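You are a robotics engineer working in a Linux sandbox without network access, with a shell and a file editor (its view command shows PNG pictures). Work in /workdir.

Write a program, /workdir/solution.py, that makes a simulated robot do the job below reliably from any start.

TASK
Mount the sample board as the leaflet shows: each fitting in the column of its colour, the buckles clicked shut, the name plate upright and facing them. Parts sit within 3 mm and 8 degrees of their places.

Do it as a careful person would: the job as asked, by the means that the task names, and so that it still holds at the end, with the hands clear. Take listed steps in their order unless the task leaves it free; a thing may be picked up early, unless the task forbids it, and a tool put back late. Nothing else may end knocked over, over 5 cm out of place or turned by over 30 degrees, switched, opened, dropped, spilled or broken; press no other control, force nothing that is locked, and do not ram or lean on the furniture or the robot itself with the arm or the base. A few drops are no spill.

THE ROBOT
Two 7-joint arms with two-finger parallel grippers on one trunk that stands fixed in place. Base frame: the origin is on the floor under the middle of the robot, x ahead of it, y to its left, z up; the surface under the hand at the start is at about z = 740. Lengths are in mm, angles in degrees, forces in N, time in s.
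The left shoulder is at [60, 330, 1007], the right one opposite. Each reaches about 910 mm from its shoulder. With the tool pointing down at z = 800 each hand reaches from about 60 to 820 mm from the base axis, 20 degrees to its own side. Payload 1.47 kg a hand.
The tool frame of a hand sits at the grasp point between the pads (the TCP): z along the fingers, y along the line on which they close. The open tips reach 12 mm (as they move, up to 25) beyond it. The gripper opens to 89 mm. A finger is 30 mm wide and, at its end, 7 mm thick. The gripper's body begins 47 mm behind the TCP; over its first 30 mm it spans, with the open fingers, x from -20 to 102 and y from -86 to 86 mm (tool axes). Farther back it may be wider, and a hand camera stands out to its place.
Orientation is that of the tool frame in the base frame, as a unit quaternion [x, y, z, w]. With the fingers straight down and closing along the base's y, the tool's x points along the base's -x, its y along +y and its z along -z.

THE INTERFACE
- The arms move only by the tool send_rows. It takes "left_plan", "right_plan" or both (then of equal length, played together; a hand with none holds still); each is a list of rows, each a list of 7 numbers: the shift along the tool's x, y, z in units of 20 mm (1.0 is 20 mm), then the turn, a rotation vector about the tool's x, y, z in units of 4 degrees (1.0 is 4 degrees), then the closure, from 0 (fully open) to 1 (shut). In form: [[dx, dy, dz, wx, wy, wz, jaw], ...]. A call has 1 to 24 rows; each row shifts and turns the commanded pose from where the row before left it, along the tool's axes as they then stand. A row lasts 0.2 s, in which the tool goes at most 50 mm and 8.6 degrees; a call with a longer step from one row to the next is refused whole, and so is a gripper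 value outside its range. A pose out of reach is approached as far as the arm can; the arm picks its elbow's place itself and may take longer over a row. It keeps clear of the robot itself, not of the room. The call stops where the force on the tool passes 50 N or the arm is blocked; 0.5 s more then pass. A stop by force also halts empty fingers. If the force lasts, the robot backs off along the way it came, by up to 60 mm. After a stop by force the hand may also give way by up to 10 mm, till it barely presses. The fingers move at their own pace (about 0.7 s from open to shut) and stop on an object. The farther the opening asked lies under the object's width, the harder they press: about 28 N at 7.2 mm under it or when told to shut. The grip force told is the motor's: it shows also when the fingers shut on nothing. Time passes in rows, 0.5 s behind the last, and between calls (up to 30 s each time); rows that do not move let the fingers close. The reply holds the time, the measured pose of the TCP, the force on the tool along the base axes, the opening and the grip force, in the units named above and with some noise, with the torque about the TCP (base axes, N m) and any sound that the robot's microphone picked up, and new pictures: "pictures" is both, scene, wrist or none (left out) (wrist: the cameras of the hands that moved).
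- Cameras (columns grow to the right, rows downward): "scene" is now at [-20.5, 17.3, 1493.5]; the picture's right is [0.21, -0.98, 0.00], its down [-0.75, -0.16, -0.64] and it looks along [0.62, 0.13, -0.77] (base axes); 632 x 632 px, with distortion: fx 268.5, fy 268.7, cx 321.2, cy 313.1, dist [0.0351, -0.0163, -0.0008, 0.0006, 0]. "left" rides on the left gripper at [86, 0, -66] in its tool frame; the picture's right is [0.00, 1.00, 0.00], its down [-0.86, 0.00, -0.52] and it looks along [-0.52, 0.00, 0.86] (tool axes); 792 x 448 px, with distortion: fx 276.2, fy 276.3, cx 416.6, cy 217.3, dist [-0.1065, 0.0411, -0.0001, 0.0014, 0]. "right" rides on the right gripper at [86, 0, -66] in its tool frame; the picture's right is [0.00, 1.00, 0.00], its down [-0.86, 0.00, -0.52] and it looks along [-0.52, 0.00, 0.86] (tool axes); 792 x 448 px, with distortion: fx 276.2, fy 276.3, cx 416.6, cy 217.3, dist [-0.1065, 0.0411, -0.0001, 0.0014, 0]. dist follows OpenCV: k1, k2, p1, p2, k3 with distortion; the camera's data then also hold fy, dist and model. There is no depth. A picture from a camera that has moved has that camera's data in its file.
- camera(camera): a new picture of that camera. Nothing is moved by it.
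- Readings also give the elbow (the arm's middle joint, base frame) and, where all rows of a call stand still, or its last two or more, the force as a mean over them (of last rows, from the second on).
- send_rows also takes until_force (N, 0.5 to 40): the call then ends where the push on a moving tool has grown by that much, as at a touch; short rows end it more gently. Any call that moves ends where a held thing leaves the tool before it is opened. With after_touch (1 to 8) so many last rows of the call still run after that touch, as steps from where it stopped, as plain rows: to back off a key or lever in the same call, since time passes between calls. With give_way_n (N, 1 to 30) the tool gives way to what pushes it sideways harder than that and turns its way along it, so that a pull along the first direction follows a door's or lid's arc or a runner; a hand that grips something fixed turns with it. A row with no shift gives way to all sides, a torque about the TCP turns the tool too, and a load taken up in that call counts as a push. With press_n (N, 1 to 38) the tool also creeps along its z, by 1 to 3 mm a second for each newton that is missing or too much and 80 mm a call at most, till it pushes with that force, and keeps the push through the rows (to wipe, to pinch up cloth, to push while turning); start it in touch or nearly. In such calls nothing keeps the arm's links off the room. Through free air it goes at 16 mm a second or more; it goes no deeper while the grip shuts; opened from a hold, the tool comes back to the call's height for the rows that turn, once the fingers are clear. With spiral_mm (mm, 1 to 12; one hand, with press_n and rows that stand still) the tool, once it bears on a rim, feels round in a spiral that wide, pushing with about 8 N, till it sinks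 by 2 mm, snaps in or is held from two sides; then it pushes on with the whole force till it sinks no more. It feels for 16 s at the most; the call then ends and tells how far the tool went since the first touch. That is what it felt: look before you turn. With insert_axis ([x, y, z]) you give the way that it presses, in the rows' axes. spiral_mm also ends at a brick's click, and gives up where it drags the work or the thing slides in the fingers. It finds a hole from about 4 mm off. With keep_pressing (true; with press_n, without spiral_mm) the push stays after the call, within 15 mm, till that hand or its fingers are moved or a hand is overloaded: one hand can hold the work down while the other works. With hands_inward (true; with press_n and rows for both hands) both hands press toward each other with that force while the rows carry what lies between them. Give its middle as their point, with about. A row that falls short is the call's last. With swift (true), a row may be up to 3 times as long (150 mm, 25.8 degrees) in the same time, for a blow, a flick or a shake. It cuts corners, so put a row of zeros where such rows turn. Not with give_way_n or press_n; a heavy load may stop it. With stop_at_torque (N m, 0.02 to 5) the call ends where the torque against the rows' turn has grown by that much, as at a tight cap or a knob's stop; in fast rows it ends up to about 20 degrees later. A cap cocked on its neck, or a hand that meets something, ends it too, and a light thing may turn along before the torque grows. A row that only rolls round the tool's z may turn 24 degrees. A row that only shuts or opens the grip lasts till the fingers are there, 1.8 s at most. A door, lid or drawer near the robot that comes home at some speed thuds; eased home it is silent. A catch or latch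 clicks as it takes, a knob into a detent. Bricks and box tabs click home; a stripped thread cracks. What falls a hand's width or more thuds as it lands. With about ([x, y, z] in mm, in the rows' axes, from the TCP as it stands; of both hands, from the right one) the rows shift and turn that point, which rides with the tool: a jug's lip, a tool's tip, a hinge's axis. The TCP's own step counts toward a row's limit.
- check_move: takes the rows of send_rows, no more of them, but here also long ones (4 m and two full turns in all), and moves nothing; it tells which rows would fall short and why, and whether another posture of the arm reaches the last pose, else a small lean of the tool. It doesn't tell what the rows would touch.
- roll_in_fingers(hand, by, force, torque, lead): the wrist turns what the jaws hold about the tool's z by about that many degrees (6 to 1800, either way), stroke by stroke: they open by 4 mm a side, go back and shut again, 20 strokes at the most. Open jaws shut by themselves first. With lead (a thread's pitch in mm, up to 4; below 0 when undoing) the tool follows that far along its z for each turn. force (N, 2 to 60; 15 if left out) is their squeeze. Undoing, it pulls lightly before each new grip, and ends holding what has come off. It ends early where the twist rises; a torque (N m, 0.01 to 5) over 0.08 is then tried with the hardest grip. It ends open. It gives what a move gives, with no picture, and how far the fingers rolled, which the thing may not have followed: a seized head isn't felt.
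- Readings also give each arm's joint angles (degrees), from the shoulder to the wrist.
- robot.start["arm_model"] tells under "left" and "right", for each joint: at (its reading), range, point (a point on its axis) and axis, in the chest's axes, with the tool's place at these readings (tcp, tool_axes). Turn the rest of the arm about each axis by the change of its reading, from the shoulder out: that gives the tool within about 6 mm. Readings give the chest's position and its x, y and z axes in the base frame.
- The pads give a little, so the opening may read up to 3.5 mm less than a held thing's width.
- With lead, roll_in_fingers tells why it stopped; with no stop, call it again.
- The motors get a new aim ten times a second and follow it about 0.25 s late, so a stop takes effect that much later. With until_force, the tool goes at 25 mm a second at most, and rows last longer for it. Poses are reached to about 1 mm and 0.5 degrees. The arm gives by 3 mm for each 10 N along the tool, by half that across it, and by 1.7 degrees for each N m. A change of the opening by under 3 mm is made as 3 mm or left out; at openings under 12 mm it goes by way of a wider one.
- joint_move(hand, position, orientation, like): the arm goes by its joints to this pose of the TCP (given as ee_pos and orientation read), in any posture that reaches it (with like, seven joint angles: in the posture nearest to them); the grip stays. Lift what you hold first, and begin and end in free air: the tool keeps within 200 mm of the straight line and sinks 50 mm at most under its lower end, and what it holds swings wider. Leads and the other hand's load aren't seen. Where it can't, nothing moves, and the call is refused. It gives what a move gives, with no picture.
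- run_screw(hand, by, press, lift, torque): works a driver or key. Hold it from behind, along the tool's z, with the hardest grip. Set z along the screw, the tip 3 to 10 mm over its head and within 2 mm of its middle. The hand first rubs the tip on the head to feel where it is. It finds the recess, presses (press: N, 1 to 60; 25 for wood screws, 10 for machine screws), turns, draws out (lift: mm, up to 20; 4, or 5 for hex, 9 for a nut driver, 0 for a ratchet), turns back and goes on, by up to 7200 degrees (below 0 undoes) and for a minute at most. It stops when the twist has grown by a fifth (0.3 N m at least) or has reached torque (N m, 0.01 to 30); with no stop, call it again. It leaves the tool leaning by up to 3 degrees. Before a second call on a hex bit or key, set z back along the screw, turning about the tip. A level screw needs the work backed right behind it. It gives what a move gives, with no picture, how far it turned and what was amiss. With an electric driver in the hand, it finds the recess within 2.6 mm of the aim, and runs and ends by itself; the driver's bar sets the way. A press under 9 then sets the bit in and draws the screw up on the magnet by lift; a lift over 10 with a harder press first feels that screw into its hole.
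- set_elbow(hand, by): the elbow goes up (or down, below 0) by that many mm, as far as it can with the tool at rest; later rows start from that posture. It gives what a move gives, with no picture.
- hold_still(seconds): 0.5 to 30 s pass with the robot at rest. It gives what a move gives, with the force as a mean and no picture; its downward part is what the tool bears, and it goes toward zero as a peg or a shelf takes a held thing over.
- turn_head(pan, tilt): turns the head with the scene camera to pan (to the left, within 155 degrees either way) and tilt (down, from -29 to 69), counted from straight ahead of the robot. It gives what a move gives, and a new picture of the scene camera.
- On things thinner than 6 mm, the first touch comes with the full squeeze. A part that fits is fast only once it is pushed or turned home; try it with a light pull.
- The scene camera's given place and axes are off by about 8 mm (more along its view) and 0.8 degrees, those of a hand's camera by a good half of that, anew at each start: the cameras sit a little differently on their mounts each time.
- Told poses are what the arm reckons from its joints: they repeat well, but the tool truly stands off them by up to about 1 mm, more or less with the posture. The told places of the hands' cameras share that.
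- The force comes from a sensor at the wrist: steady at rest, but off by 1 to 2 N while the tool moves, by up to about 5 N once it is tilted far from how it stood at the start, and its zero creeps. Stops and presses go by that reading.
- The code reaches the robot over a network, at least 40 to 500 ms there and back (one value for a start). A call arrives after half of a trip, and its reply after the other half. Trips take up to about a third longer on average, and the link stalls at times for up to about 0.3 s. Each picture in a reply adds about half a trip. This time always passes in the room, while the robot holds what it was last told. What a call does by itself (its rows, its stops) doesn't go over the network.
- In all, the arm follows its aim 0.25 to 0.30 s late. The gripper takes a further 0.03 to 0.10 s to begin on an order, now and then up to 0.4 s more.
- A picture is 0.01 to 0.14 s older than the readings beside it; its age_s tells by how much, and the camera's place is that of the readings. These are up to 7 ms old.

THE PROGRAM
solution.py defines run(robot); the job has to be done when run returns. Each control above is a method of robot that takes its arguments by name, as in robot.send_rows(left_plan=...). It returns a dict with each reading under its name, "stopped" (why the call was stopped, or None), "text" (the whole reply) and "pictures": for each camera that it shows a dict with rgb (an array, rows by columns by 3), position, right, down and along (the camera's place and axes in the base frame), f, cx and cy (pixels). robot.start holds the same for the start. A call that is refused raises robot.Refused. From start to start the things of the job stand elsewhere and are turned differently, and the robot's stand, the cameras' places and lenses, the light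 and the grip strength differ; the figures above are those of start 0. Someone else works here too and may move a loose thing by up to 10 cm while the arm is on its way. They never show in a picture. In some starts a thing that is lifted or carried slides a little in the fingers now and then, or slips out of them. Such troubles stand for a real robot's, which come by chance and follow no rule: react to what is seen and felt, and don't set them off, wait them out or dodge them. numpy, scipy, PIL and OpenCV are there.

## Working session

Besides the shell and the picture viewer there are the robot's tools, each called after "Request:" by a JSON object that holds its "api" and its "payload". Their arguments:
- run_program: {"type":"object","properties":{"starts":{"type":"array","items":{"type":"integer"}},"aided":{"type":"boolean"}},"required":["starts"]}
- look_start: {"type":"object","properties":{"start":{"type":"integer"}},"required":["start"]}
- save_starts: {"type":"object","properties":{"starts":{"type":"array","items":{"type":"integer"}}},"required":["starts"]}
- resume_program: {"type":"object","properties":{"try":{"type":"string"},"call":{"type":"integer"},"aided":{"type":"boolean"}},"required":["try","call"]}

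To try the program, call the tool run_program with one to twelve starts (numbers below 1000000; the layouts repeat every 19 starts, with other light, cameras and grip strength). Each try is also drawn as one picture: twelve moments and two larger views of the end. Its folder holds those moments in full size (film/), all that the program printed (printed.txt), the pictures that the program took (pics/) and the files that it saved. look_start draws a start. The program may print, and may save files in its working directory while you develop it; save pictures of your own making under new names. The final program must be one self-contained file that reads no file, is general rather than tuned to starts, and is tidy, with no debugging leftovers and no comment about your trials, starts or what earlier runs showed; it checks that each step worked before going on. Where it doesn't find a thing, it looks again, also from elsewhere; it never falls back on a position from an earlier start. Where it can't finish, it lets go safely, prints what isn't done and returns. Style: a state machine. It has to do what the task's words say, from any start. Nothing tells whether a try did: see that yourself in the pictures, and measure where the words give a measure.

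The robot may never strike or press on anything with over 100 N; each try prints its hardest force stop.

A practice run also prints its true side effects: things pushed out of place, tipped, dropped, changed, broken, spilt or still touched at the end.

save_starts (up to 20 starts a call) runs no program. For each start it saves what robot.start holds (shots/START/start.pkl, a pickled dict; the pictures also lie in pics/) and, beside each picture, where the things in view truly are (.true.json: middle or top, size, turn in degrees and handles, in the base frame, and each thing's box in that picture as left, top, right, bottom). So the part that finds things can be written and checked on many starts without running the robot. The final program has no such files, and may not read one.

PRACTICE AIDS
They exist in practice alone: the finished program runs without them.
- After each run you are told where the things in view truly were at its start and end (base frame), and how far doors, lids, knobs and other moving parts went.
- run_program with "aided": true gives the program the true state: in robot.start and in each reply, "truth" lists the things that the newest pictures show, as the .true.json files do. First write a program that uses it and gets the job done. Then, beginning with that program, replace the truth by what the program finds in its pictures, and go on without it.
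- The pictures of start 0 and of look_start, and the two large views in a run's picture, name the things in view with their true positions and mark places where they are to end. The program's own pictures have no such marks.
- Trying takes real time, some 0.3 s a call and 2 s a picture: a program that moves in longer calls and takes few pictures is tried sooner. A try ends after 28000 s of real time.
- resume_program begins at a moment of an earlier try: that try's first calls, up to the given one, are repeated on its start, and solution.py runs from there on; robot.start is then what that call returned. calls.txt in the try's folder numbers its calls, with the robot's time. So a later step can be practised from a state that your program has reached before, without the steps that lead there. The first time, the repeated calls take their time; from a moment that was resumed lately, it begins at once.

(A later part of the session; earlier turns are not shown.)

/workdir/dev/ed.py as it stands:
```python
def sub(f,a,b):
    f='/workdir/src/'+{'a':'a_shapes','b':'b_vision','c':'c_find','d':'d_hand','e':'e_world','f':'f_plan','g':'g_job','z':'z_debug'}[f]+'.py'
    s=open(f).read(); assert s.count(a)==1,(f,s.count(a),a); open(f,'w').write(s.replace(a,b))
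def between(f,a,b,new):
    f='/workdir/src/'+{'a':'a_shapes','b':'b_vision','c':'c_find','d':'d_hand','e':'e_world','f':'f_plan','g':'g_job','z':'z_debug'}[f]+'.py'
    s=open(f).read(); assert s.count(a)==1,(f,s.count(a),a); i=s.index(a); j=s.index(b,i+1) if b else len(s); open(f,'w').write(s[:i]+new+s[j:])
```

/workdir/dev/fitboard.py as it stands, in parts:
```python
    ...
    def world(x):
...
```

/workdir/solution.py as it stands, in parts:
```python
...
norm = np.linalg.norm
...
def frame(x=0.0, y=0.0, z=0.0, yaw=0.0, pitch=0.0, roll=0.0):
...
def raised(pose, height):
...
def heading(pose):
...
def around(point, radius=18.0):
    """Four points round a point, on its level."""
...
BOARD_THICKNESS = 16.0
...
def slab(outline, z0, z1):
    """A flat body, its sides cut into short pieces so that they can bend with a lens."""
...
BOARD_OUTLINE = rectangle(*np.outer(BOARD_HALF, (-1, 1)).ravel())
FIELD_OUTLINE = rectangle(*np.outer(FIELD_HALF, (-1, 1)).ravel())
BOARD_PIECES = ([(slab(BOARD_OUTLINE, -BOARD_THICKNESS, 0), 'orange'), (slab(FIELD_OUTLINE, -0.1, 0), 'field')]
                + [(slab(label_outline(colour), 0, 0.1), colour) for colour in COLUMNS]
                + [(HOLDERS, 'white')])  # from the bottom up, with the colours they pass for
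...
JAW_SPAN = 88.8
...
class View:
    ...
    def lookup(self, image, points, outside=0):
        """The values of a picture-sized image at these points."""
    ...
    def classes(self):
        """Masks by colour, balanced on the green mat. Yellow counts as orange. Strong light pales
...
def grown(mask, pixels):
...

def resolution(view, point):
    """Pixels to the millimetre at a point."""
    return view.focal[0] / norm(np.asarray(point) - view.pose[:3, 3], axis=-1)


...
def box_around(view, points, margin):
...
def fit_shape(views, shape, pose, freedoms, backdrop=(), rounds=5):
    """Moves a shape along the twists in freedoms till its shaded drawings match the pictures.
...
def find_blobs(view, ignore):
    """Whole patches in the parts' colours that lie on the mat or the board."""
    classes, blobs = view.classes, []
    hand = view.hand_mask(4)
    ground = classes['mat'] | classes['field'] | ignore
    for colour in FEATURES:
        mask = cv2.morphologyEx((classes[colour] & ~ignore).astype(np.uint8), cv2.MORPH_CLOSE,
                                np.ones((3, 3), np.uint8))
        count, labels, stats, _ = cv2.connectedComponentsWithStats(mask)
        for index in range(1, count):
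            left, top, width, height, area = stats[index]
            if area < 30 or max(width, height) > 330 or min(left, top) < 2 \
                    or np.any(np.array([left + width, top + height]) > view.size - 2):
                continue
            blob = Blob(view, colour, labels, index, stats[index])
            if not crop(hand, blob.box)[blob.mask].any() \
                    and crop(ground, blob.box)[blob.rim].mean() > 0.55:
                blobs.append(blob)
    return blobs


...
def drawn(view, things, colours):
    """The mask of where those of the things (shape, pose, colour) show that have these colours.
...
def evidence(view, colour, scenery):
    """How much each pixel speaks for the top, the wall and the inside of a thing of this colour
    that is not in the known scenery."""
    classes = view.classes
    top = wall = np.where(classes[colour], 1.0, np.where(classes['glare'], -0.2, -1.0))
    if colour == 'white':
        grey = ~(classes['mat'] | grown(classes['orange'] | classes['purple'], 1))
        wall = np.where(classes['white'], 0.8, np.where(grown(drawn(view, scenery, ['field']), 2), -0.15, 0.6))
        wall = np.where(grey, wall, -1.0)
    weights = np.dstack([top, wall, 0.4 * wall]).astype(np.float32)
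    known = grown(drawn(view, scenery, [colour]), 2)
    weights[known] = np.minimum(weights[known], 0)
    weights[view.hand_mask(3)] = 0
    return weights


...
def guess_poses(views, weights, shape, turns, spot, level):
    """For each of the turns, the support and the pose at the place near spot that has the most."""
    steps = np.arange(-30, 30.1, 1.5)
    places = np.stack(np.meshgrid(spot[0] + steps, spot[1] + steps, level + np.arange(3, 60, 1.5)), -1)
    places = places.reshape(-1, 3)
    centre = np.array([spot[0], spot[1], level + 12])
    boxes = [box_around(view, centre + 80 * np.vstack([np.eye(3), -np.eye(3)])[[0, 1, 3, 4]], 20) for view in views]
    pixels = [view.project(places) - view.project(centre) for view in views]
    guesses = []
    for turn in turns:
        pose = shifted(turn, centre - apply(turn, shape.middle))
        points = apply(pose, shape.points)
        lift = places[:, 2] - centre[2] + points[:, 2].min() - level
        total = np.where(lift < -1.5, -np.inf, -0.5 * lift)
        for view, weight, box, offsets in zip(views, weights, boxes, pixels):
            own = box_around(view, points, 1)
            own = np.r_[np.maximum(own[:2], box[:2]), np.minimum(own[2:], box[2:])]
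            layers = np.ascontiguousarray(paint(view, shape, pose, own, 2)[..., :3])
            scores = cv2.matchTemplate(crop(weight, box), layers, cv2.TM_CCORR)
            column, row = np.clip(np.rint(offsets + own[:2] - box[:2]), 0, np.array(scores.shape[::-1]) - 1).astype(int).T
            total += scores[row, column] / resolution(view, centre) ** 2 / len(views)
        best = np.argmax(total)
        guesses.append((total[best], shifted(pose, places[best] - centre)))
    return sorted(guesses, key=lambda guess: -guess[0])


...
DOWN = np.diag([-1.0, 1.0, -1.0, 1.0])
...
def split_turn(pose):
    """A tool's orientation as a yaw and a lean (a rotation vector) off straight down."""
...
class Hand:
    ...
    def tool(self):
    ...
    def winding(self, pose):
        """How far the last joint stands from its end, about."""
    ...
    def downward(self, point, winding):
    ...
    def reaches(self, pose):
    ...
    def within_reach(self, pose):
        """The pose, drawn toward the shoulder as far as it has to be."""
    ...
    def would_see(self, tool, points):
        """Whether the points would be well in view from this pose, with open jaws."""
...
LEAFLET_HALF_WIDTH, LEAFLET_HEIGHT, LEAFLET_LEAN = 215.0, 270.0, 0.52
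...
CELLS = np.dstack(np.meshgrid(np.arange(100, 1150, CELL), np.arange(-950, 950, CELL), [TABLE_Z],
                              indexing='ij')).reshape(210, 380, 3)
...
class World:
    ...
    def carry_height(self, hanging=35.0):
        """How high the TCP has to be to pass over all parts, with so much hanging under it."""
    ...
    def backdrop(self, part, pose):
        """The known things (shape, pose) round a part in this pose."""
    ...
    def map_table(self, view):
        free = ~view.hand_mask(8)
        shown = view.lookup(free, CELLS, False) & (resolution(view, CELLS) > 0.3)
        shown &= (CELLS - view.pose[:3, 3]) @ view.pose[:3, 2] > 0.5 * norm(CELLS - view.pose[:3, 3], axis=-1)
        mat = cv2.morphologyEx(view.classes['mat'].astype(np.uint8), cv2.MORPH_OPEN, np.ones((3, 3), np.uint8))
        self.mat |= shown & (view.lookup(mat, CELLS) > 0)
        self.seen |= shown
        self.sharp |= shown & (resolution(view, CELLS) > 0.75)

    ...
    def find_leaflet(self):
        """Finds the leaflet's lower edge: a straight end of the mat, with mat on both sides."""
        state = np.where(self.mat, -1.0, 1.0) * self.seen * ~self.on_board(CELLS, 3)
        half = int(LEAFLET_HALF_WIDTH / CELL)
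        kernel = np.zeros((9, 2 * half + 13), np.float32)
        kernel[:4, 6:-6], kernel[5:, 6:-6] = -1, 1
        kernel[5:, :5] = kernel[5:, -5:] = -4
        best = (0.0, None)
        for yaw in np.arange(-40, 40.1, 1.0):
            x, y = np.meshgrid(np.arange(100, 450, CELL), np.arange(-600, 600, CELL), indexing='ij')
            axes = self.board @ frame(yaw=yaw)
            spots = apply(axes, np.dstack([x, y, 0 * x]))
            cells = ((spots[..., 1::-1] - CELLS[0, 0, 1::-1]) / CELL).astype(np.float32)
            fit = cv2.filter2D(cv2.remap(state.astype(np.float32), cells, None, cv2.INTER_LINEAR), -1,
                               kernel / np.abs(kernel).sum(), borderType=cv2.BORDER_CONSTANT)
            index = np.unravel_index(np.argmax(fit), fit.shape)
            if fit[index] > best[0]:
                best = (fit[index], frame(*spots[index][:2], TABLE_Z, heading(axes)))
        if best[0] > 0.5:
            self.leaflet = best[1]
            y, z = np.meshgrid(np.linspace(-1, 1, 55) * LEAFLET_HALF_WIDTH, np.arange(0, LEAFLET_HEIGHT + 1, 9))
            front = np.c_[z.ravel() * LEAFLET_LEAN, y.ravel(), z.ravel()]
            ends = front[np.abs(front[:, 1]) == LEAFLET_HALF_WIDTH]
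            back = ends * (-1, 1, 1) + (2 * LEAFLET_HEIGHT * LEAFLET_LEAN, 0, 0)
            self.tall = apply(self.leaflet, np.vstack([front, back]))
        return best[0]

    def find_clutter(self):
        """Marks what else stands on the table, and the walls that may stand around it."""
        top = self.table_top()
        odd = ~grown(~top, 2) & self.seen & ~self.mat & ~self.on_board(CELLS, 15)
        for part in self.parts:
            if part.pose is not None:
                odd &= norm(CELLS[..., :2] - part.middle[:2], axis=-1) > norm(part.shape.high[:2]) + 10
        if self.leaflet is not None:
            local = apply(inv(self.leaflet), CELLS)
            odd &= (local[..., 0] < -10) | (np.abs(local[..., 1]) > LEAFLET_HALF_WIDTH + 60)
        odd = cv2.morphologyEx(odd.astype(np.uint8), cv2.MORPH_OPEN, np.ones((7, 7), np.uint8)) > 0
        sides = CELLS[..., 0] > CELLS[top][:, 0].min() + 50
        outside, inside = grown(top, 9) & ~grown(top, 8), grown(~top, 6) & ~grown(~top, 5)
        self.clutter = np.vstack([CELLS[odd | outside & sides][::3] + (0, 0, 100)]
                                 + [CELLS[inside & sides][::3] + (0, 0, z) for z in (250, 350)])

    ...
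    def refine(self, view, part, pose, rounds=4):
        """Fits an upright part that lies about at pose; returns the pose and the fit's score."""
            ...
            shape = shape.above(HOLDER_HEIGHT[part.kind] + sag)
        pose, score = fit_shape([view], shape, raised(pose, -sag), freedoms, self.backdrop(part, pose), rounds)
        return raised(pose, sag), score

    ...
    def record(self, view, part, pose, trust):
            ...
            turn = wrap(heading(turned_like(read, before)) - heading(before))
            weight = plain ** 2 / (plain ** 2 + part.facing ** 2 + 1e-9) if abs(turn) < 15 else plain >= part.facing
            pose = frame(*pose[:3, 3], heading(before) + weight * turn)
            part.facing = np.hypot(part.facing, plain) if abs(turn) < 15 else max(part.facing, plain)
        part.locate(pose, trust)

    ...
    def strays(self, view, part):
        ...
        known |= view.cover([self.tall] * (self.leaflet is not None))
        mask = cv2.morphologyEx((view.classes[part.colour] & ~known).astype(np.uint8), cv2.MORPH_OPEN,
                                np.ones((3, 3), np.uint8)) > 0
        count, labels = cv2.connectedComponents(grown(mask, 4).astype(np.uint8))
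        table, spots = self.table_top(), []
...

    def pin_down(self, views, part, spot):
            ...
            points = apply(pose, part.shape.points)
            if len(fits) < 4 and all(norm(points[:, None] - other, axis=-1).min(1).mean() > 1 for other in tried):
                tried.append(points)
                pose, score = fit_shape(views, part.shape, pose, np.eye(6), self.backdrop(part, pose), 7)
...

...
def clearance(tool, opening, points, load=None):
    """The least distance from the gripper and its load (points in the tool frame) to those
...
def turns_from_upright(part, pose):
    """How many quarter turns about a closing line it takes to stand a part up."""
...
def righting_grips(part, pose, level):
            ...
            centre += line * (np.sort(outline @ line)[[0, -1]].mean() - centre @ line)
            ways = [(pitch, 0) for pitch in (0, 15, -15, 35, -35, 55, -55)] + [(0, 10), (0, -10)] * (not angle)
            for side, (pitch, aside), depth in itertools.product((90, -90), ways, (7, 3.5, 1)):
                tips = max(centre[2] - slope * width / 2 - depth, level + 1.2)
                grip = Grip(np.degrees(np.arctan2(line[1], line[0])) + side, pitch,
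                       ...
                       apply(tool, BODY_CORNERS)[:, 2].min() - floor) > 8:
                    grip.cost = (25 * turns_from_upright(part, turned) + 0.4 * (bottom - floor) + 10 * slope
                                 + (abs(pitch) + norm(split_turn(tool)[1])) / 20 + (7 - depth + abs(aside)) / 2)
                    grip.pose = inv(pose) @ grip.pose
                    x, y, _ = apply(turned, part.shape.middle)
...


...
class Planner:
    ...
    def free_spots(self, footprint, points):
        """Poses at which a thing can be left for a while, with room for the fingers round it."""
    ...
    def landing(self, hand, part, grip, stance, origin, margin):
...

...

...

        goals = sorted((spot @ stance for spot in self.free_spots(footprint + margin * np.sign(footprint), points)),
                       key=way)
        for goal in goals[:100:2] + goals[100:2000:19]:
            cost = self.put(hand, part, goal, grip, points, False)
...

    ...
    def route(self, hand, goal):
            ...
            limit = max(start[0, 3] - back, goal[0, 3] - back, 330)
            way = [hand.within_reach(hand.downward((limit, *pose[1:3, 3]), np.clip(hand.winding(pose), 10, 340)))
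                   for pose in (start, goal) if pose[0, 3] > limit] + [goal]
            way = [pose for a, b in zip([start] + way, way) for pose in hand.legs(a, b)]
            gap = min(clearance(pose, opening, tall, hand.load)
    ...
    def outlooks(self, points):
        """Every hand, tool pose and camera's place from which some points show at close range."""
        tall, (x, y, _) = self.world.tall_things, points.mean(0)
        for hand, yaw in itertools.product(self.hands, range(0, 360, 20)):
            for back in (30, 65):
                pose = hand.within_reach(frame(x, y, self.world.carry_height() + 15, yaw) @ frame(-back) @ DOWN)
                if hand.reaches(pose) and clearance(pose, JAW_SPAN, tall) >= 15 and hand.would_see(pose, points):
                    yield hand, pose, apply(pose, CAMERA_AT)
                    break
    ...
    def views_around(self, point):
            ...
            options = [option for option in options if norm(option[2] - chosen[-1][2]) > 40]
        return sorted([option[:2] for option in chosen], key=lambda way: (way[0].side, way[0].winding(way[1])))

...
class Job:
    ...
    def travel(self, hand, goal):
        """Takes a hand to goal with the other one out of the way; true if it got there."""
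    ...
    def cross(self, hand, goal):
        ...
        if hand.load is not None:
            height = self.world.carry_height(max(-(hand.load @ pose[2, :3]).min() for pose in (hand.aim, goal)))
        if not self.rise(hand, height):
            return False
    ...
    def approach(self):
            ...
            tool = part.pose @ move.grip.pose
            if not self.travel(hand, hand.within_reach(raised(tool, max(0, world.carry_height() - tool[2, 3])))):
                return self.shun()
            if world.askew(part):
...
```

```bash
cd /workdir && cp -r src src_before_tidy && grep -n "morphologyEx" src/*.py | cut -c1-170 && python - <<'E'
exec(open('dev/ed.py').read())
sub('a',"""BOARD_PIECES = ([(slab(BOARD_OUTLINE, -BOARD_THICKNESS, 0), 'orange'), (slab(FIELD_OUTLINE, -0.1, 0), 'field')]
""","""BOARD_PIECES = ([(slab(BOARD_OUTLINE, -BOARD_THICKNESS, 0), 'orange')]
                + [(slab(FIELD_OUTLINE, -0.1, 0), 'field')]
""")
sub('b',"""def resolution(view, point):""","""def opened(mask, size):
    \"\"\"The mask without what is thinner than size.\"\"\"
    return cv2.morphologyEx(mask.astype(np.uint8), cv2.MORPH_OPEN, np.ones((size, size), np.uint8)) > 0


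def resolution(view, point):""")
sub('c',"""        wall = np.where(classes['white'], 0.8, np.where(grown(drawn(view, scenery, ['field']), 2), -0.15, 0.6))
""","""        field = grown(drawn(view, scenery, ['field']), 2)
        wall = np.where(classes['white'], 0.8, np.where(field, -0.15, 0.6))
""")
sub('c',"""    boxes = [box_around(view, centre + 80 * np.vstack([np.eye(3), -np.eye(3)])[[0, 1, 3, 4]], 20) for view in views]
""","""    boxes = [box_around(view, around(centre, 80), 20) for view in views]
""")
sub('c',"""            column, row = np.clip(np.rint(offsets + own[:2] - box[:2]), 0, np.array(scores.shape[::-1]) - 1).astype(int).T
""","""            corners = np.rint(offsets + own[:2] - box[:2]).astype(int)
            column, row = np.clip(corners, 0, np.array(scores.shape[::-1]) - 1).T
""")
sub('e',"""        mat = cv2.morphologyEx(view.classes['mat'].astype(np.uint8), cv2.MORPH_OPEN, np.ones((3, 3), np.uint8))
        self.mat |= shown & (view.lookup(mat, CELLS) > 0)
""","""        self.mat |= shown & view.lookup(opened(view.classes['mat'], 3), CELLS, False)
""")
sub('e',"""cv2.connectedComponentsWithStats(
            cv2.morphologyEx(self.mat.astype(np.uint8), cv2.MORPH_OPEN, np.ones((5, 5), np.uint8)))
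""","""cv2.connectedComponentsWithStats(opened(self.mat, 5).astype(np.uint8))
""")
sub('e',"""        odd = cv2.morphologyEx(odd.astype(np.uint8), cv2.MORPH_OPEN, np.ones((7, 7), np.uint8)) > 0
""","""        odd = opened(odd, 7)
""")
sub('e',"""        mask = cv2.morphologyEx((view.classes[part.colour] & ~known).astype(np.uint8), cv2.MORPH_OPEN,
                                np.ones((3, 3), np.uint8)) > 0
""","""        mask = opened(view.classes[part.colour] & ~known, 3)
""")
sub('e',"""            y, z = np.meshgrid(np.linspace(-1, 1, 55) * LEAFLET_HALF_WIDTH, np.arange(0, LEAFLET_HEIGHT + 1, 9))
""","""            y, z = np.meshgrid(np.linspace(-1, 1, 55) * LEAFLET_HALF_WIDTH,
                               np.arange(0, LEAFLET_HEIGHT + 1, 9))
""")
sub('e',"""        pose, score = fit_shape([view], shape, raised(pose, -sag), freedoms, self.backdrop(part, pose), rounds)
""","""        backdrop = self.backdrop(part, pose)
        pose, score = fit_shape([view], shape, raised(pose, -sag), freedoms, backdrop, rounds)
""")
sub('e',"""            weight = plain ** 2 / (plain ** 2 + part.facing ** 2 + 1e-9) if abs(turn) < 15 else plain >= part.facing
            pose = frame(*pose[:3, 3], heading(before) + weight * turn)
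            part.facing = np.hypot(part.facing, plain) if abs(turn) < 15 else max(part.facing, plain)
""","""            if abs(turn) < 15:
                part.facing = np.hypot(part.facing, plain)
                weight = plain ** 2 / (part.facing ** 2 + 1e-9)
            else:
                weight, part.facing = plain >= part.facing, max(part.facing, plain)
            pose = frame(*pose[:3, 3], heading(before) + weight * turn)
""")
sub('e',"""            if len(fits) < 4 and all(norm(points[:, None] - other, axis=-1).min(1).mean() > 1 for other in tried):
""","""            gaps = (norm(points[:, None] - other, axis=-1).min(1).mean() for other in tried)
            if len(fits) < 4 and all(gap > 1 for gap in gaps):
""")
sub('f',"""            ways = [(pitch, 0) for pitch in (0, 15, -15, 35, -35, 55, -55)] + [(0, 10), (0, -10)] * (not angle)
""","""            ways = [(pitch, 0) for pitch in (0, 15, -15, 35, -35, 55, -55)]
            ways += [] if angle else [(0, 10), (0, -10)]
""")
sub('f',"""                    grip.cost = (25 * turns_from_upright(part, turned) + 0.4 * (bottom - floor) + 10 * slope
                                 + (abs(pitch) + norm(split_turn(tool)[1])) / 20 + (7 - depth + abs(aside)) / 2)
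""","""                    leans = abs(pitch) + norm(split_turn(tool)[1])
                    grip.cost = (25 * turns_from_upright(part, turned) + 0.4 * (bottom - floor) + 10 * slope
                                 + leans / 20 + (7 - depth + abs(aside)) / 2)
""")
sub('f',"""        goals = sorted((spot @ stance for spot in self.free_spots(footprint + margin * np.sign(footprint), points)),
                       key=way)
""","""        spots = self.free_spots(footprint + margin * np.sign(footprint), points)
        goals = sorted((spot @ stance for spot in spots), key=way)
""")
sub('f',"""            way = [hand.within_reach(hand.downward((limit, *pose[1:3, 3]), np.clip(hand.winding(pose), 10, 340)))
                   for pose in (start, goal) if pose[0, 3] > limit] + [goal]
""","""            way = [hand.downward((limit, *pose[1:3, 3]), np.clip(hand.winding(pose), 10, 340))
                   for pose in (start, goal) if pose[0, 3] > limit]
            way = [hand.within_reach(pose) for pose in way] + [goal]
""")
sub('f',"""        tall, (x, y, _) = self.world.tall_things, points.mean(0)
""","""        tall, (x, y, _), z = self.world.tall_things, points.mean(0), self.world.carry_height() + 15
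""")
sub('f',"""                pose = hand.within_reach(frame(x, y, self.world.carry_height() + 15, yaw) @ frame(-back) @ DOWN)
                if hand.reaches(pose) and clearance(pose, JAW_SPAN, tall) >= 15 and hand.would_see(pose, points):
""","""                pose = hand.within_reach(frame(x, y, z, yaw) @ frame(-back) @ DOWN)
                if hand.reaches(pose) and clearance(pose, JAW_SPAN, tall) >= 15 \\
                        and hand.would_see(pose, points):
""")
sub('f',"""        return sorted([option[:2] for option in chosen], key=lambda way: (way[0].side, way[0].winding(way[1])))""",
"""        ways = [option[:2] for option in chosen]
        return sorted(ways, key=lambda way: (way[0].side, way[0].winding(way[1])))""")
sub('g',"""            height = self.world.carry_height(max(-(hand.load @ pose[2, :3]).min() for pose in (hand.aim, goal)))
""","""            hanging = max(-(hand.load @ pose[2, :3]).min() for pose in (hand.aim, goal))
            height = self.world.carry_height(hanging)
""")
sub('g',"""            if not self.travel(hand, hand.within_reach(raised(tool, max(0, world.carry_height() - tool[2, 3])))):
""","""            over = raised(tool, max(0, world.carry_height() - tool[2, 3]))
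            if not self.travel(hand, hand.within_reach(over)):
""")
E
python build.py final; awk 'length>110 {print NR": "$0}' solution.py; python build.py
```

```text
src/c_find.py:189:        mask = cv2.morphologyEx((classes[colour] & ~ignore).astype(np.uint8), cv2.MORPH_CLOSE,
src/e_world.py:263:        mat = cv2.morphologyEx(view.classes['mat'].astype(np.uint8), cv2.MORPH_OPEN, np.ones((3, 3), np.uint8))
src/e_world.py:271:            cv2.morphologyEx(self.mat.astype(np.uint8), cv2.MORPH_OPEN, np.ones((5, 5), np.uint8)))
src/e_world.py:315:        odd = cv2.morphologyEx(odd.astype(np.uint8), cv2.MORPH_OPEN, np.ones((7, 7), np.uint8)) > 0
src/e_world.py:416:        mask = cv2.morphologyEx((view.classes[part.colour] & ~known).astype(np.uint8), cv2.MORPH_OPEN,
2446 lines
2534 lines
```

Request:
{"api": "run_program", "payload": {"starts": [380,381,382,383,384,385,386,387,388,389]}}

```text
start 380: the program ran to its end; ended at 1405 s after 675 calls; force stops 0; side effects: none; picture: runs/035_start380/film.png
truly, at the start (base frame, mm): orange buckle housing middle [477.0, 431.0, 746.0], turned -107.0 degrees; orange strap slider middle [426.0, 332.0, 744.0], turned 161.0 degrees; orange strap ring middle [668.0, 524.0, 744.0], turned -119.0 degrees; orange barrel lock middle [507.0, -223.0, 755.0], turned -119.0 degrees; orange cord end middle [534.0, -317.0, 749.0], turned -10.0 degrees; purple buckle housing middle [579.0, -135.0, 746.0], turned -106.0 degrees; purple strap slider middle [737.0, 325.0, 744.0], turned 31.0 degrees; purple strap ring middle [595.0, 542.0, 744.0], turned 32.0 degrees; purple barrel lock middle [416.0, 3.0, 755.0], turned -158.0 degrees; purple cord end middle [553.0, -282.0, 749.0], turned 176.0 degrees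; white buckle housing middle [528.0, 351.0, 746.0], turned -81.0 degrees; white strap slider middle [597.0, -217.0, 744.0], turned -152.0 degrees; white strap ring middle [463.0, 551.0, 744.0], turned -149.0 degrees; white barrel lock middle [762.0, -338.0, 755.0], turned 156.0 degrees; white cord end middle [596.0, 271.0, 749.0], turned -1.0 degrees; name plate middle [736.0, -223.0, 756.0], turned 167.0 degrees
truly, at the end (base frame, mm): orange buckle housing middle [543.0, 166.0, 762.0], turned -89.0 degrees; orange strap slider middle [594.0, 166.0, 760.0], turned 91.0 degrees; orange strap ring middle [633.0, 166.0, 760.0], turned -89.0 degrees; orange barrel lock middle [679.0, 189.0, 771.0], turned -92.0 degrees; orange cord end middle [680.0, 145.0, 765.0], turned 21.0 degrees; purple buckle housing middle [543.0, 71.0, 762.0], turned -90.0 degrees; purple strap slider middle [594.0, 71.0, 760.0], turned -90.0 degrees; purple strap ring middle [636.0, 71.0, 760.0], turned -89.0 degrees; purple barrel lock middle [680.0, 94.0, 771.0], turned 90.0 degrees; purple cord end middle [680.0, 50.0, 765.0], turned -140.0 degrees; white buckle housing middle [544.0, -24.0, 762.0], turned -90.0 degrees; white strap slider middle [595.0, -23.0, 760.0], turned -89.0 degrees; white strap ring middle [637.0, -24.0, 760.0], turned -89.0 degrees; white barrel lock middle [680.0, -1.0, 771.0], turned 92.0 degrees; white cord end middle [681.0, -45.0, 765.0], turned 0.0 degrees; name plate middle [708.0, 72.0, 773.0], turned -90.0 degrees
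unmounted: [] snaps 3

start 381: the program ran to its end; ended at 953 s after 504 calls; force stops 0; side effects: none; picture: runs/035_start381/film.png
truly, at the start (base frame, mm): orange buckle housing middle [470.0, 297.0, 746.0], turned -79.0 degrees; orange strap slider middle [528.0, 114.0, 744.0], turned 17.0 degrees; orange strap ring middle [387.0, 211.0, 744.0], turned -139.0 degrees; orange barrel lock middle [678.0, -280.0, 755.0], turned -39.0 degrees; orange cord end middle [548.0, -542.0, 749.0], turned 11.0 degrees; purple buckle housing middle [576.0, -305.0, 746.0], turned -100.0 degrees; purple strap slider middle [371.0, 8.0, 744.0], turned 109.0 degrees; purple strap ring middle [702.0, 193.0, 744.0], turned 74.0 degrees; purple barrel lock middle [368.0, -344.0, 755.0], turned 106.0 degrees; purple cord end middle [548.0, -374.0, 749.0], turned 137.0 degrees; white buckle housing middle [512.0, 179.0, 746.0], turned -101.0 degrees; white strap slider middle [646.0, -360.0, 744.0], turned -74.0 degrees; white strap ring middle [643.0, 324.0, 744.0], turned -131.0 degrees; white barrel lock middle [655.0, -431.0, 755.0], turned 96.0 degrees; white cord end middle [639.0, 177.0, 749.0], turned -74.0 degrees; name plate middle [690.0, -488.0, 756.0], turned -84.0 degrees
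truly, at the end (base frame, mm): orange buckle housing middle [493.0, 15.0, 762.0], turned -90.0 degrees; orange strap slider middle [545.0, 15.0, 760.0], turned 90.0 degrees; orange strap ring middle [584.0, 15.0, 760.0], turned -89.0 degrees; orange barrel lock middle [630.0, 37.0, 771.0], turned 93.0 degrees; orange cord end middle [630.0, -7.0, 765.0], turned 56.0 degrees; purple buckle housing middle [493.0, -80.0, 762.0], turned -90.0 degrees; purple strap slider middle [545.0, -80.0, 760.0], turned 90.0 degrees; purple strap ring middle [586.0, -80.0, 760.0], turned -90.0 degrees; purple barrel lock middle [630.0, -58.0, 771.0], turned -90.0 degrees; purple cord end middle [631.0, -102.0, 765.0], turned 167.0 degrees; white buckle housing middle [493.0, -174.0, 762.0], turned -90.0 degrees; white strap slider middle [544.0, -175.0, 760.0], turned 90.0 degrees; white strap ring middle [586.0, -175.0, 760.0], turned -90.0 degrees; white barrel lock middle [629.0, -153.0, 771.0], turned -88.0 degrees; white cord end middle [630.0, -197.0, 765.0], turned 2.0 degrees; name plate middle [658.0, -80.0, 773.0], turned -90.0 degrees
unmounted: [] snaps 3

start 382: the program ran to its end; ended at 1122 s after 565 calls; force stops 0; side effects: none; picture: runs/035_start382/film.png
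truly, at the start (base frame, mm): orange buckle housing middle [595.0, 478.0, 746.0], turned -80.0 degrees; orange strap slider middle [617.0, 344.0, 744.0], turned -48.0 degrees; orange strap ring middle [560.0, 281.0, 744.0], turned -134.0 degrees; orange barrel lock middle [596.0, -157.0, 755.0], turned -104.0 degrees; orange cord end middle [496.0, -280.0, 749.0], turned 104.0 degrees; purple buckle housing middle [729.0, -136.0, 746.0], turned -117.0 degrees; purple strap slider middle [753.0, 313.0, 744.0], turned 94.0 degrees; purple strap ring middle [458.0, 483.0, 744.0], turned -109.0 degrees; purple barrel lock middle [421.0, -86.0, 755.0], turned -138.0 degrees; purple cord end middle [626.0, -258.0, 749.0], turned -16.0 degrees; white buckle housing middle [436.0, 411.0, 746.0], turned -96.0 degrees; white strap slider middle [572.0, -211.0, 744.0], turned 78.0 degrees; white strap ring middle [820.0, 429.0, 744.0], turned 162.0 degrees; white barrel lock middle [752.0, -291.0, 755.0], turned -9.0 degrees; white cord end middle [530.0, 598.0, 749.0], turned 11.0 degrees; name plate middle [568.0, -399.0, 756.0], turned 5.0 degrees
truly, at the end (base frame, mm): orange buckle housing middle [542.0, 165.0, 762.0], turned -90.0 degrees; orange strap slider middle [594.0, 165.0, 760.0], turned -90.0 degrees; orange strap ring middle [635.0, 165.0, 760.0], turned -90.0 degrees; orange barrel lock middle [680.0, 187.0, 771.0], turned -88.0 degrees; orange cord end middle [680.0, 143.0, 765.0], turned 135.0 degrees; purple buckle housing middle [543.0, 71.0, 762.0], turned -90.0 degrees; purple strap slider middle [594.0, 70.0, 760.0], turned -90.0 degrees; purple strap ring middle [636.0, 70.0, 760.0], turned -90.0 degrees; purple barrel lock middle [680.0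, 93.0, 771.0], turned 92.0 degrees; purple cord end middle [680.0, 48.0, 765.0], turned 0.0 degrees; white buckle housing middle [544.0, -24.0, 762.0], turned -90.0 degrees; white strap slider middle [594.0, -25.0, 760.0], turned 90.0 degrees; white strap ring middle [637.0, -25.0, 760.0], turned -90.0 degrees; white barrel lock middle [680.0, -2.0, 771.0], turned 88.0 degrees; white cord end middle [680.0, -46.0, 765.0], turned 70.0 degrees; name plate middle [708.0, 70.0, 773.0], turned -90.0 degrees
unmounted: [] snaps 3

start 383: the program ran to its end; ended at 820 s after 505 calls; force stops 0; side effects: none; picture: runs/035_start383/film.png
truly, at the start (base frame, mm): orange buckle housing middle [594.0, 296.0, 746.0], turned -117.0 degrees; orange strap slider middle [515.0, 393.0, 744.0], turned 155.0 degrees; orange strap ring middle [553.0, 235.0, 744.0], turned -101.0 degrees; orange barrel lock middle [384.0, -487.0, 755.0], turned -22.0 degrees; orange cord end middle [788.0, -342.0, 749.0], turned -52.0 degrees; purple buckle housing middle [576.0, -189.0, 746.0], turned -84.0 degrees; purple strap slider middle [431.0, 510.0, 744.0], turned 88.0 degrees; purple strap ring middle [713.0, 409.0, 744.0], turned 103.0 degrees; purple barrel lock middle [637.0, -449.0, 755.0], turned -127.0 degrees; purple cord end middle [375.0, -87.0, 749.0], turned -165.0 degrees; white buckle housing middle [412.0, 363.0, 746.0], turned -106.0 degrees; white strap slider middle [399.0, -362.0, 744.0], turned 83.0 degrees; white strap ring middle [360.0, 104.0, 744.0], turned 87.0 degrees; white barrel lock middle [492.0, -374.0, 755.0], turned 45.0 degrees; white cord end middle [718.0, 342.0, 749.0], turned -79.0 degrees; name plate middle [625.0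, -278.0, 756.0], turned 42.0 degrees
truly, at the end (base frame, mm): orange buckle housing middle [494.0, 116.0, 762.0], turned -90.0 degrees; orange strap slider middle [544.0, 115.0, 760.0], turned 91.0 degrees; orange strap ring middle [585.0, 114.0, 760.0], turned -90.0 degrees; orange barrel lock middle [630.0, 136.0, 771.0], turned -89.0 degrees; orange cord end middle [630.0, 93.0, 765.0], turned -7.0 degrees; purple buckle housing middle [493.0, 21.0, 762.0], turned -90.0 degrees; purple strap slider middle [545.0, 20.0, 760.0], turned -90.0 degrees; purple strap ring middle [585.0, 20.0, 760.0], turned -89.0 degrees; purple barrel lock middle [630.0, 42.0, 771.0], turned -91.0 degrees; purple cord end middle [630.0, -2.0, 765.0], turned -149.0 degrees; white buckle housing middle [494.0, -75.0, 762.0], turned -90.0 degrees; white strap slider middle [545.0, -74.0, 760.0], turned -90.0 degrees; white strap ring middle [586.0, -74.0, 760.0], turned -90.0 degrees; white barrel lock middle [630.0, -52.0, 771.0], turned 89.0 degrees; white cord end middle [630.0, -97.0, 765.0], turned -108.0 degrees; name plate middle [658.0, 20.0, 773.0], turned -90.0 degrees
unmounted: [] snaps 3

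start 384: the program ran to its end; ended at 799 s after 490 calls; force stops 0; side effects: none; picture: runs/035_start384/film.png
truly, at the start (base frame, mm): orange buckle housing middle [515.0, 293.0, 746.0], turned -82.0 degrees; orange strap slider middle [625.0, 302.0, 744.0], turned -142.0 degrees; orange strap ring middle [559.0, 229.0, 744.0], turned 37.0 degrees; orange barrel lock middle [726.0, -313.0, 755.0], turned -117.0 degrees; orange cord end middle [535.0, -444.0, 749.0], turned -137.0 degrees; purple buckle housing middle [580.0, -304.0, 746.0], turned -90.0 degrees; purple strap slider middle [442.0, 118.0, 744.0], turned -107.0 degrees; purple strap ring middle [629.0, 148.0, 744.0], turned 134.0 degrees; purple barrel lock middle [457.0, -280.0, 755.0], turned -128.0 degrees; purple cord end middle [372.0, -190.0, 749.0], turned -95.0 degrees; white buckle housing middle [400.0, 336.0, 746.0], turned -105.0 degrees; white strap slider middle [414.0, -477.0, 744.0], turned -13.0 degrees; white strap ring middle [571.0, 121.0, 744.0], turned 80.0 degrees; white barrel lock middle [363.0, -240.0, 755.0], turned -65.0 degrees; white cord end middle [679.0, 358.0, 749.0], turned -173.0 degrees; name plate middle [690.0, -550.0, 756.0], turned 28.0 degrees
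truly, at the end (base frame, mm): orange buckle housing middle [493.0, 16.0, 762.0], turned -90.0 degrees; orange strap slider middle [544.0, 15.0, 760.0], turned 90.0 degrees; orange strap ring middle [584.0, 15.0, 760.0], turned -90.0 degrees; orange barrel lock middle [630.0, 38.0, 771.0], turned -90.0 degrees; orange cord end middle [630.0, -7.0, 765.0], turned -91.0 degrees; purple buckle housing middle [493.0, -79.0, 762.0], turned -90.0 degrees; purple strap slider middle [544.0, -80.0, 760.0], turned -90.0 degrees; purple strap ring middle [585.0, -80.0, 760.0], turned -90.0 degrees; purple barrel lock middle [630.0, -58.0, 771.0], turned -90.0 degrees; purple cord end middle [630.0, -101.0, 765.0], turned -95.0 degrees; white buckle housing middle [493.0, -175.0, 762.0], turned -90.0 degrees; white strap slider middle [544.0, -174.0, 760.0], turned 90.0 degrees; white strap ring middle [586.0, -174.0, 760.0], turned -90.0 degrees; white barrel lock middle [630.0, -153.0, 771.0], turned 90.0 degrees; white cord end middle [630.0, -196.0, 765.0], turned -113.0 degrees; name plate middle [658.0, -80.0, 773.0], turned -90.0 degrees
unmounted: [] snaps 3

start 385: the program ran to its end; ended at 878 s after 535 calls; force stops 0; side effects: none; picture: runs/035_start385/film.png
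truly, at the start (base frame, mm): orange buckle housing middle [499.0, 285.0, 746.0], turned -74.0 degrees; orange strap slider middle [713.0, 331.0, 744.0], turned -107.0 degrees; orange strap ring middle [468.0, 147.0, 744.0], turned 91.0 degrees; orange barrel lock middle [568.0, -382.0, 755.0], turned 63.0 degrees; orange cord end middle [301.0, -314.0, 749.0], turned -136.0 degrees; purple buckle housing middle [564.0, -278.0, 746.0], turned -68.0 degrees; purple strap slider middle [336.0, 260.0, 744.0], turned -174.0 degrees; purple strap ring middle [313.0, 212.0, 744.0], turned 8.0 degrees; purple barrel lock middle [353.0, -395.0, 755.0], turned -9.0 degrees; purple cord end middle [488.0, -376.0, 749.0], turned -8.0 degrees; white buckle housing middle [387.0, 327.0, 746.0], turned -99.0 degrees; white strap slider middle [517.0, -518.0, 744.0], turned -142.0 degrees; white strap ring middle [527.0, 223.0, 744.0], turned 155.0 degrees; white barrel lock middle [476.0, -332.0, 755.0], turned -123.0 degrees; white cord end middle [407.0, 259.0, 749.0], turned 32.0 degrees; name plate middle [645.0, -423.0, 756.0], turned 120.0 degrees
truly, at the end (base frame, mm): orange buckle housing middle [443.0, 15.0, 762.0], turned -90.0 degrees; orange strap slider middle [494.0, 14.0, 760.0], turned 90.0 degrees; orange strap ring middle [535.0, 15.0, 760.0], turned -90.0 degrees; orange barrel lock middle [580.0, 37.0, 771.0], turned 95.0 degrees; orange cord end middle [580.0, -7.0, 765.0], turned -105.0 degrees; purple buckle housing middle [443.0, -79.0, 762.0], turned -90.0 degrees; purple strap slider middle [495.0, -80.0, 760.0], turned 90.0 degrees; purple strap ring middle [536.0, -80.0, 760.0], turned -90.0 degrees; purple barrel lock middle [580.0, -58.0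, 771.0], turned 91.0 degrees; purple cord end middle [580.0, -102.0, 765.0], turned 37.0 degrees; white buckle housing middle [443.0, -175.0, 762.0], turned -90.0 degrees; white strap slider middle [494.0, -175.0, 760.0], turned -90.0 degrees; white strap ring middle [536.0, -175.0, 760.0], turned -90.0 degrees; white barrel lock middle [580.0, -153.0, 771.0], turned -87.0 degrees; white cord end middle [580.0, -197.0, 765.0], turned 92.0 degrees; name plate middle [608.0, -80.0, 773.0], turned -90.0 degrees
unmounted: [] snaps 3

start 386: the program ran to its end; ended at 803 s after 485 calls; force stops 0; side effects: none; picture: runs/035_start386/film.png
truly, at the start (base frame, mm): orange buckle housing middle [502.0, 478.0, 746.0], turned -87.0 degrees; orange strap slider middle [503.0, 307.0, 744.0], turned 22.0 degrees; orange strap ring middle [288.0, 600.0, 744.0], turned -122.0 degrees; orange barrel lock middle [288.0, -68.0, 755.0], turned -169.0 degrees; orange cord end middle [626.0, 24.0, 749.0], turned 55.0 degrees; purple buckle housing middle [487.0, -74.0, 746.0], turned -94.0 degrees; purple strap slider middle [656.0, 422.0, 744.0], turned -158.0 degrees; purple strap ring middle [416.0, 579.0, 744.0], turned -155.0 degrees; purple barrel lock middle [522.0, -142.0, 755.0], turned 97.0 degrees; purple cord end middle [255.0, 18.0, 749.0], turned -52.0 degrees; white buckle housing middle [312.0, 414.0, 746.0], turned -140.0 degrees; white strap slider middle [302.0, -251.0, 744.0], turned 107.0 degrees; white strap ring middle [492.0, 370.0, 744.0], turned -125.0 degrees; white barrel lock middle [362.0, -245.0, 755.0], turned -25.0 degrees; white cord end middle [450.0, 434.0, 749.0], turned 92.0 degrees; name plate middle [445.0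, -170.0, 756.0], turned 80.0 degrees
truly, at the end (base frame, mm): orange buckle housing middle [392.0, 216.0, 762.0], turned -90.0 degrees; orange strap slider middle [445.0, 215.0, 760.0], turned -90.0 degrees; orange strap ring middle [485.0, 214.0, 760.0], turned -90.0 degrees; orange barrel lock middle [530.0, 237.0, 771.0], turned 90.0 degrees; orange cord end middle [530.0, 193.0, 765.0], turned 70.0 degrees; purple buckle housing middle [393.0, 121.0, 762.0], turned -90.0 degrees; purple strap slider middle [445.0, 120.0, 760.0], turned 90.0 degrees; purple strap ring middle [486.0, 120.0, 760.0], turned -90.0 degrees; purple barrel lock middle [530.0, 142.0, 771.0], turned 92.0 degrees; purple cord end middle [530.0, 98.0, 765.0], turned -22.0 degrees; white buckle housing middle [394.0, 25.0, 762.0], turned -90.0 degrees; white strap slider middle [445.0, 25.0, 760.0], turned -90.0 degrees; white strap ring middle [487.0, 25.0, 760.0], turned -90.0 degrees; white barrel lock middle [529.0, 47.0, 771.0], turned 92.0 degrees; white cord end middle [530.0, 3.0, 765.0], turned 48.0 degrees; name plate middle [558.0, 119.0, 773.0], turned -89.0 degrees
unmounted: [] snaps 3

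start 387: the program ran to its end; ended at 1011 s after 548 calls; force stops 0; side effects: none; picture: runs/035_start387/film.png
truly, at the start (base frame, mm): orange buckle housing middle [549.0, 459.0, 746.0], turned -76.0 degrees; orange strap slider middle [592.0, 383.0, 744.0], turned -84.0 degrees; orange strap ring middle [641.0, 388.0, 744.0], turned -15.0 degrees; orange barrel lock middle [349.0, -9.0, 755.0], turned 34.0 degrees; orange cord end middle [668.0, -152.0, 749.0], turned 139.0 degrees; purple buckle housing middle [605.0, -123.0, 746.0], turned -65.0 degrees; purple strap slider middle [692.0, 317.0, 744.0], turned -81.0 degrees; purple strap ring middle [617.0, 321.0, 744.0], turned 30.0 degrees; purple barrel lock middle [363.0, -364.0, 755.0], turned 32.0 degrees; purple cord end middle [460.0, -79.0, 749.0], turned -156.0 degrees; white buckle housing middle [414.0, 434.0, 746.0], turned -79.0 degrees; white strap slider middle [391.0, -284.0, 744.0], turned -85.0 degrees; white strap ring middle [620.0, 528.0, 744.0], turned 172.0 degrees; white barrel lock middle [604.0, -331.0, 755.0], turned -149.0 degrees; white cord end middle [452.0, 516.0, 749.0], turned -98.0 degrees; name plate middle [558.0, -191.0, 756.0], turned 19.0 degrees
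truly, at the end (base frame, mm): orange buckle housing middle [493.0, 215.0, 762.0], turned -91.0 degrees; orange strap slider middle [544.0, 215.0, 760.0], turned 91.0 degrees; orange strap ring middle [584.0, 215.0, 760.0], turned -90.0 degrees; orange barrel lock middle [630.0, 238.0, 771.0], turned -90.0 degrees; orange cord end middle [630.0, 193.0, 765.0], turned 170.0 degrees; purple buckle housing middle [493.0, 120.0, 762.0], turned -90.0 degrees; purple strap slider middle [544.0, 120.0, 760.0], turned -89.0 degrees; purple strap ring middle [586.0, 120.0, 760.0], turned -90.0 degrees; purple barrel lock middle [630.0, 143.0, 771.0], turned -90.0 degrees; purple cord end middle [630.0, 98.0, 765.0], turned -141.0 degrees; white buckle housing middle [493.0, 25.0, 762.0], turned -90.0 degrees; white strap slider middle [545.0, 26.0, 760.0], turned 90.0 degrees; white strap ring middle [586.0, 25.0, 760.0], turned -90.0 degrees; white barrel lock middle [629.0, 48.0, 771.0], turned -87.0 degrees; white cord end middle [630.0, 4.0, 765.0], turned -143.0 degrees; name plate middle [658.0, 121.0, 773.0], turned -89.0 degrees
unmounted: [] snaps 3

start 388: the program ran to its end; ended at 785 s after 487 calls; force stops 0; side effects: none; picture: runs/035_start388/film.png
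truly, at the start (base frame, mm): orange buckle housing middle [284.0, 395.0, 746.0], turned -100.0 degrees; orange strap slider middle [551.0, 508.0, 744.0], turned 176.0 degrees; orange strap ring middle [460.0, 282.0, 744.0], turned -21.0 degrees; orange barrel lock middle [644.0, -84.0, 755.0], turned 8.0 degrees; orange cord end middle [275.0, 33.0, 749.0], turned 156.0 degrees; purple buckle housing middle [462.0, -182.0, 746.0], turned -87.0 degrees; purple strap slider middle [268.0, 259.0, 744.0], turned 84.0 degrees; purple strap ring middle [465.0, 385.0, 744.0], turned -13.0 degrees; purple barrel lock middle [259.0, -49.0, 755.0], turned 98.0 degrees; purple cord end middle [272.0, -198.0, 749.0], turned 131.0 degrees; white buckle housing middle [286.0, 464.0, 746.0], turned -111.0 degrees; white strap slider middle [326.0, -341.0, 744.0], turned 108.0 degrees; white strap ring middle [599.0, 315.0, 744.0], turned 90.0 degrees; white barrel lock middle [276.0, -361.0, 755.0], turned -15.0 degrees; white cord end middle [353.0, 412.0, 749.0], turned -147.0 degrees; name plate middle [580.0, -185.0, 756.0], turned -64.0 degrees
truly, at the end (base frame, mm): orange buckle housing middle [393.0, 165.0, 762.0], turned -90.0 degrees; orange strap slider middle [444.0, 165.0, 760.0], turned 90.0 degrees; orange strap ring middle [485.0, 165.0, 760.0], turned -90.0 degrees; orange barrel lock middle [530.0, 187.0, 771.0], turned 92.0 degrees; orange cord end middle [530.0, 144.0, 765.0], turned 141.0 degrees; purple buckle housing middle [393.0, 70.0, 762.0], turned -90.0 degrees; purple strap slider middle [443.0, 70.0, 760.0], turned 90.0 degrees; purple strap ring middle [486.0, 70.0, 760.0], turned -90.0 degrees; purple barrel lock middle [530.0, 93.0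, 771.0], turned 89.0 degrees; purple cord end middle [530.0, 49.0, 765.0], turned 131.0 degrees; white buckle housing middle [394.0, -25.0, 762.0], turned -90.0 degrees; white strap slider middle [445.0, -24.0, 760.0], turned -90.0 degrees; white strap ring middle [486.0, -25.0, 760.0], turned -90.0 degrees; white barrel lock middle [530.0, -3.0, 771.0], turned 89.0 degrees; white cord end middle [530.0, -47.0, 765.0], turned 169.0 degrees; name plate middle [558.0, 71.0, 773.0], turned -90.0 degrees
unmounted: [] snaps 3

start 389: the program ran to its end; ended at 861 s after 495 calls; force stops 0; side effects: none; picture: runs/035_start389/film.png
truly, at the start (base frame, mm): orange buckle housing middle [501.0, 436.0, 746.0], turned -81.0 degrees; orange strap slider middle [541.0, 374.0, 744.0], turned 80.0 degrees; orange strap ring middle [344.0, 527.0, 744.0], turned -101.0 degrees; orange barrel lock middle [366.0, -376.0, 755.0], turned -84.0 degrees; orange cord end middle [371.0, -226.0, 749.0], turned -28.0 degrees; purple buckle housing middle [548.0, -230.0, 746.0], turned -129.0 degrees; purple strap slider middle [473.0, 376.0, 744.0], turned -3.0 degrees; purple strap ring middle [527.0, 249.0, 744.0], turned 116.0 degrees; purple barrel lock middle [603.0, -344.0, 755.0], turned -127.0 degrees; purple cord end middle [351.0, -177.0, 749.0], turned 177.0 degrees; white buckle housing middle [372.0, 371.0, 746.0], turned -124.0 degrees; white strap slider middle [425.0, -478.0, 744.0], turned -45.0 degrees; white strap ring middle [534.0, 306.0, 744.0], turned 176.0 degrees; white barrel lock middle [502.0, -360.0, 755.0], turned -89.0 degrees; white cord end middle [305.0, 290.0, 749.0], turned 114.0 degrees; name plate middle [443.0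, -176.0, 756.0], turned 165.0 degrees
truly, at the end (base frame, mm): orange buckle housing middle [443.0, 115.0, 762.0], turned -90.0 degrees; orange strap slider middle [494.0, 115.0, 760.0], turned -89.0 degrees; orange strap ring middle [535.0, 115.0, 760.0], turned -90.0 degrees; orange barrel lock middle [580.0, 137.0, 771.0], turned 90.0 degrees; orange cord end middle [580.0, 93.0, 765.0], turned -13.0 degrees; purple buckle housing middle [443.0, 20.0, 762.0], turned -90.0 degrees; purple strap slider middle [495.0, 20.0, 760.0], turned -90.0 degrees; purple strap ring middle [536.0, 21.0, 760.0], turned -90.0 degrees; purple barrel lock middle [579.0, 42.0, 771.0], turned -89.0 degrees; purple cord end middle [580.0, -2.0, 765.0], turned 178.0 degrees; white buckle housing middle [444.0, -75.0, 762.0], turned -90.0 degrees; white strap slider middle [494.0, -75.0, 760.0], turned 90.0 degrees; white strap ring middle [537.0, -75.0, 760.0], turned -89.0 degrees; white barrel lock middle [580.0, -52.0, 771.0], turned 88.0 degrees; white cord end middle [580.0, -97.0, 765.0], turned 85.0 degrees; name plate middle [608.0, 20.0, 773.0], turned -90.0 degrees
unmounted: [] snaps 3
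```

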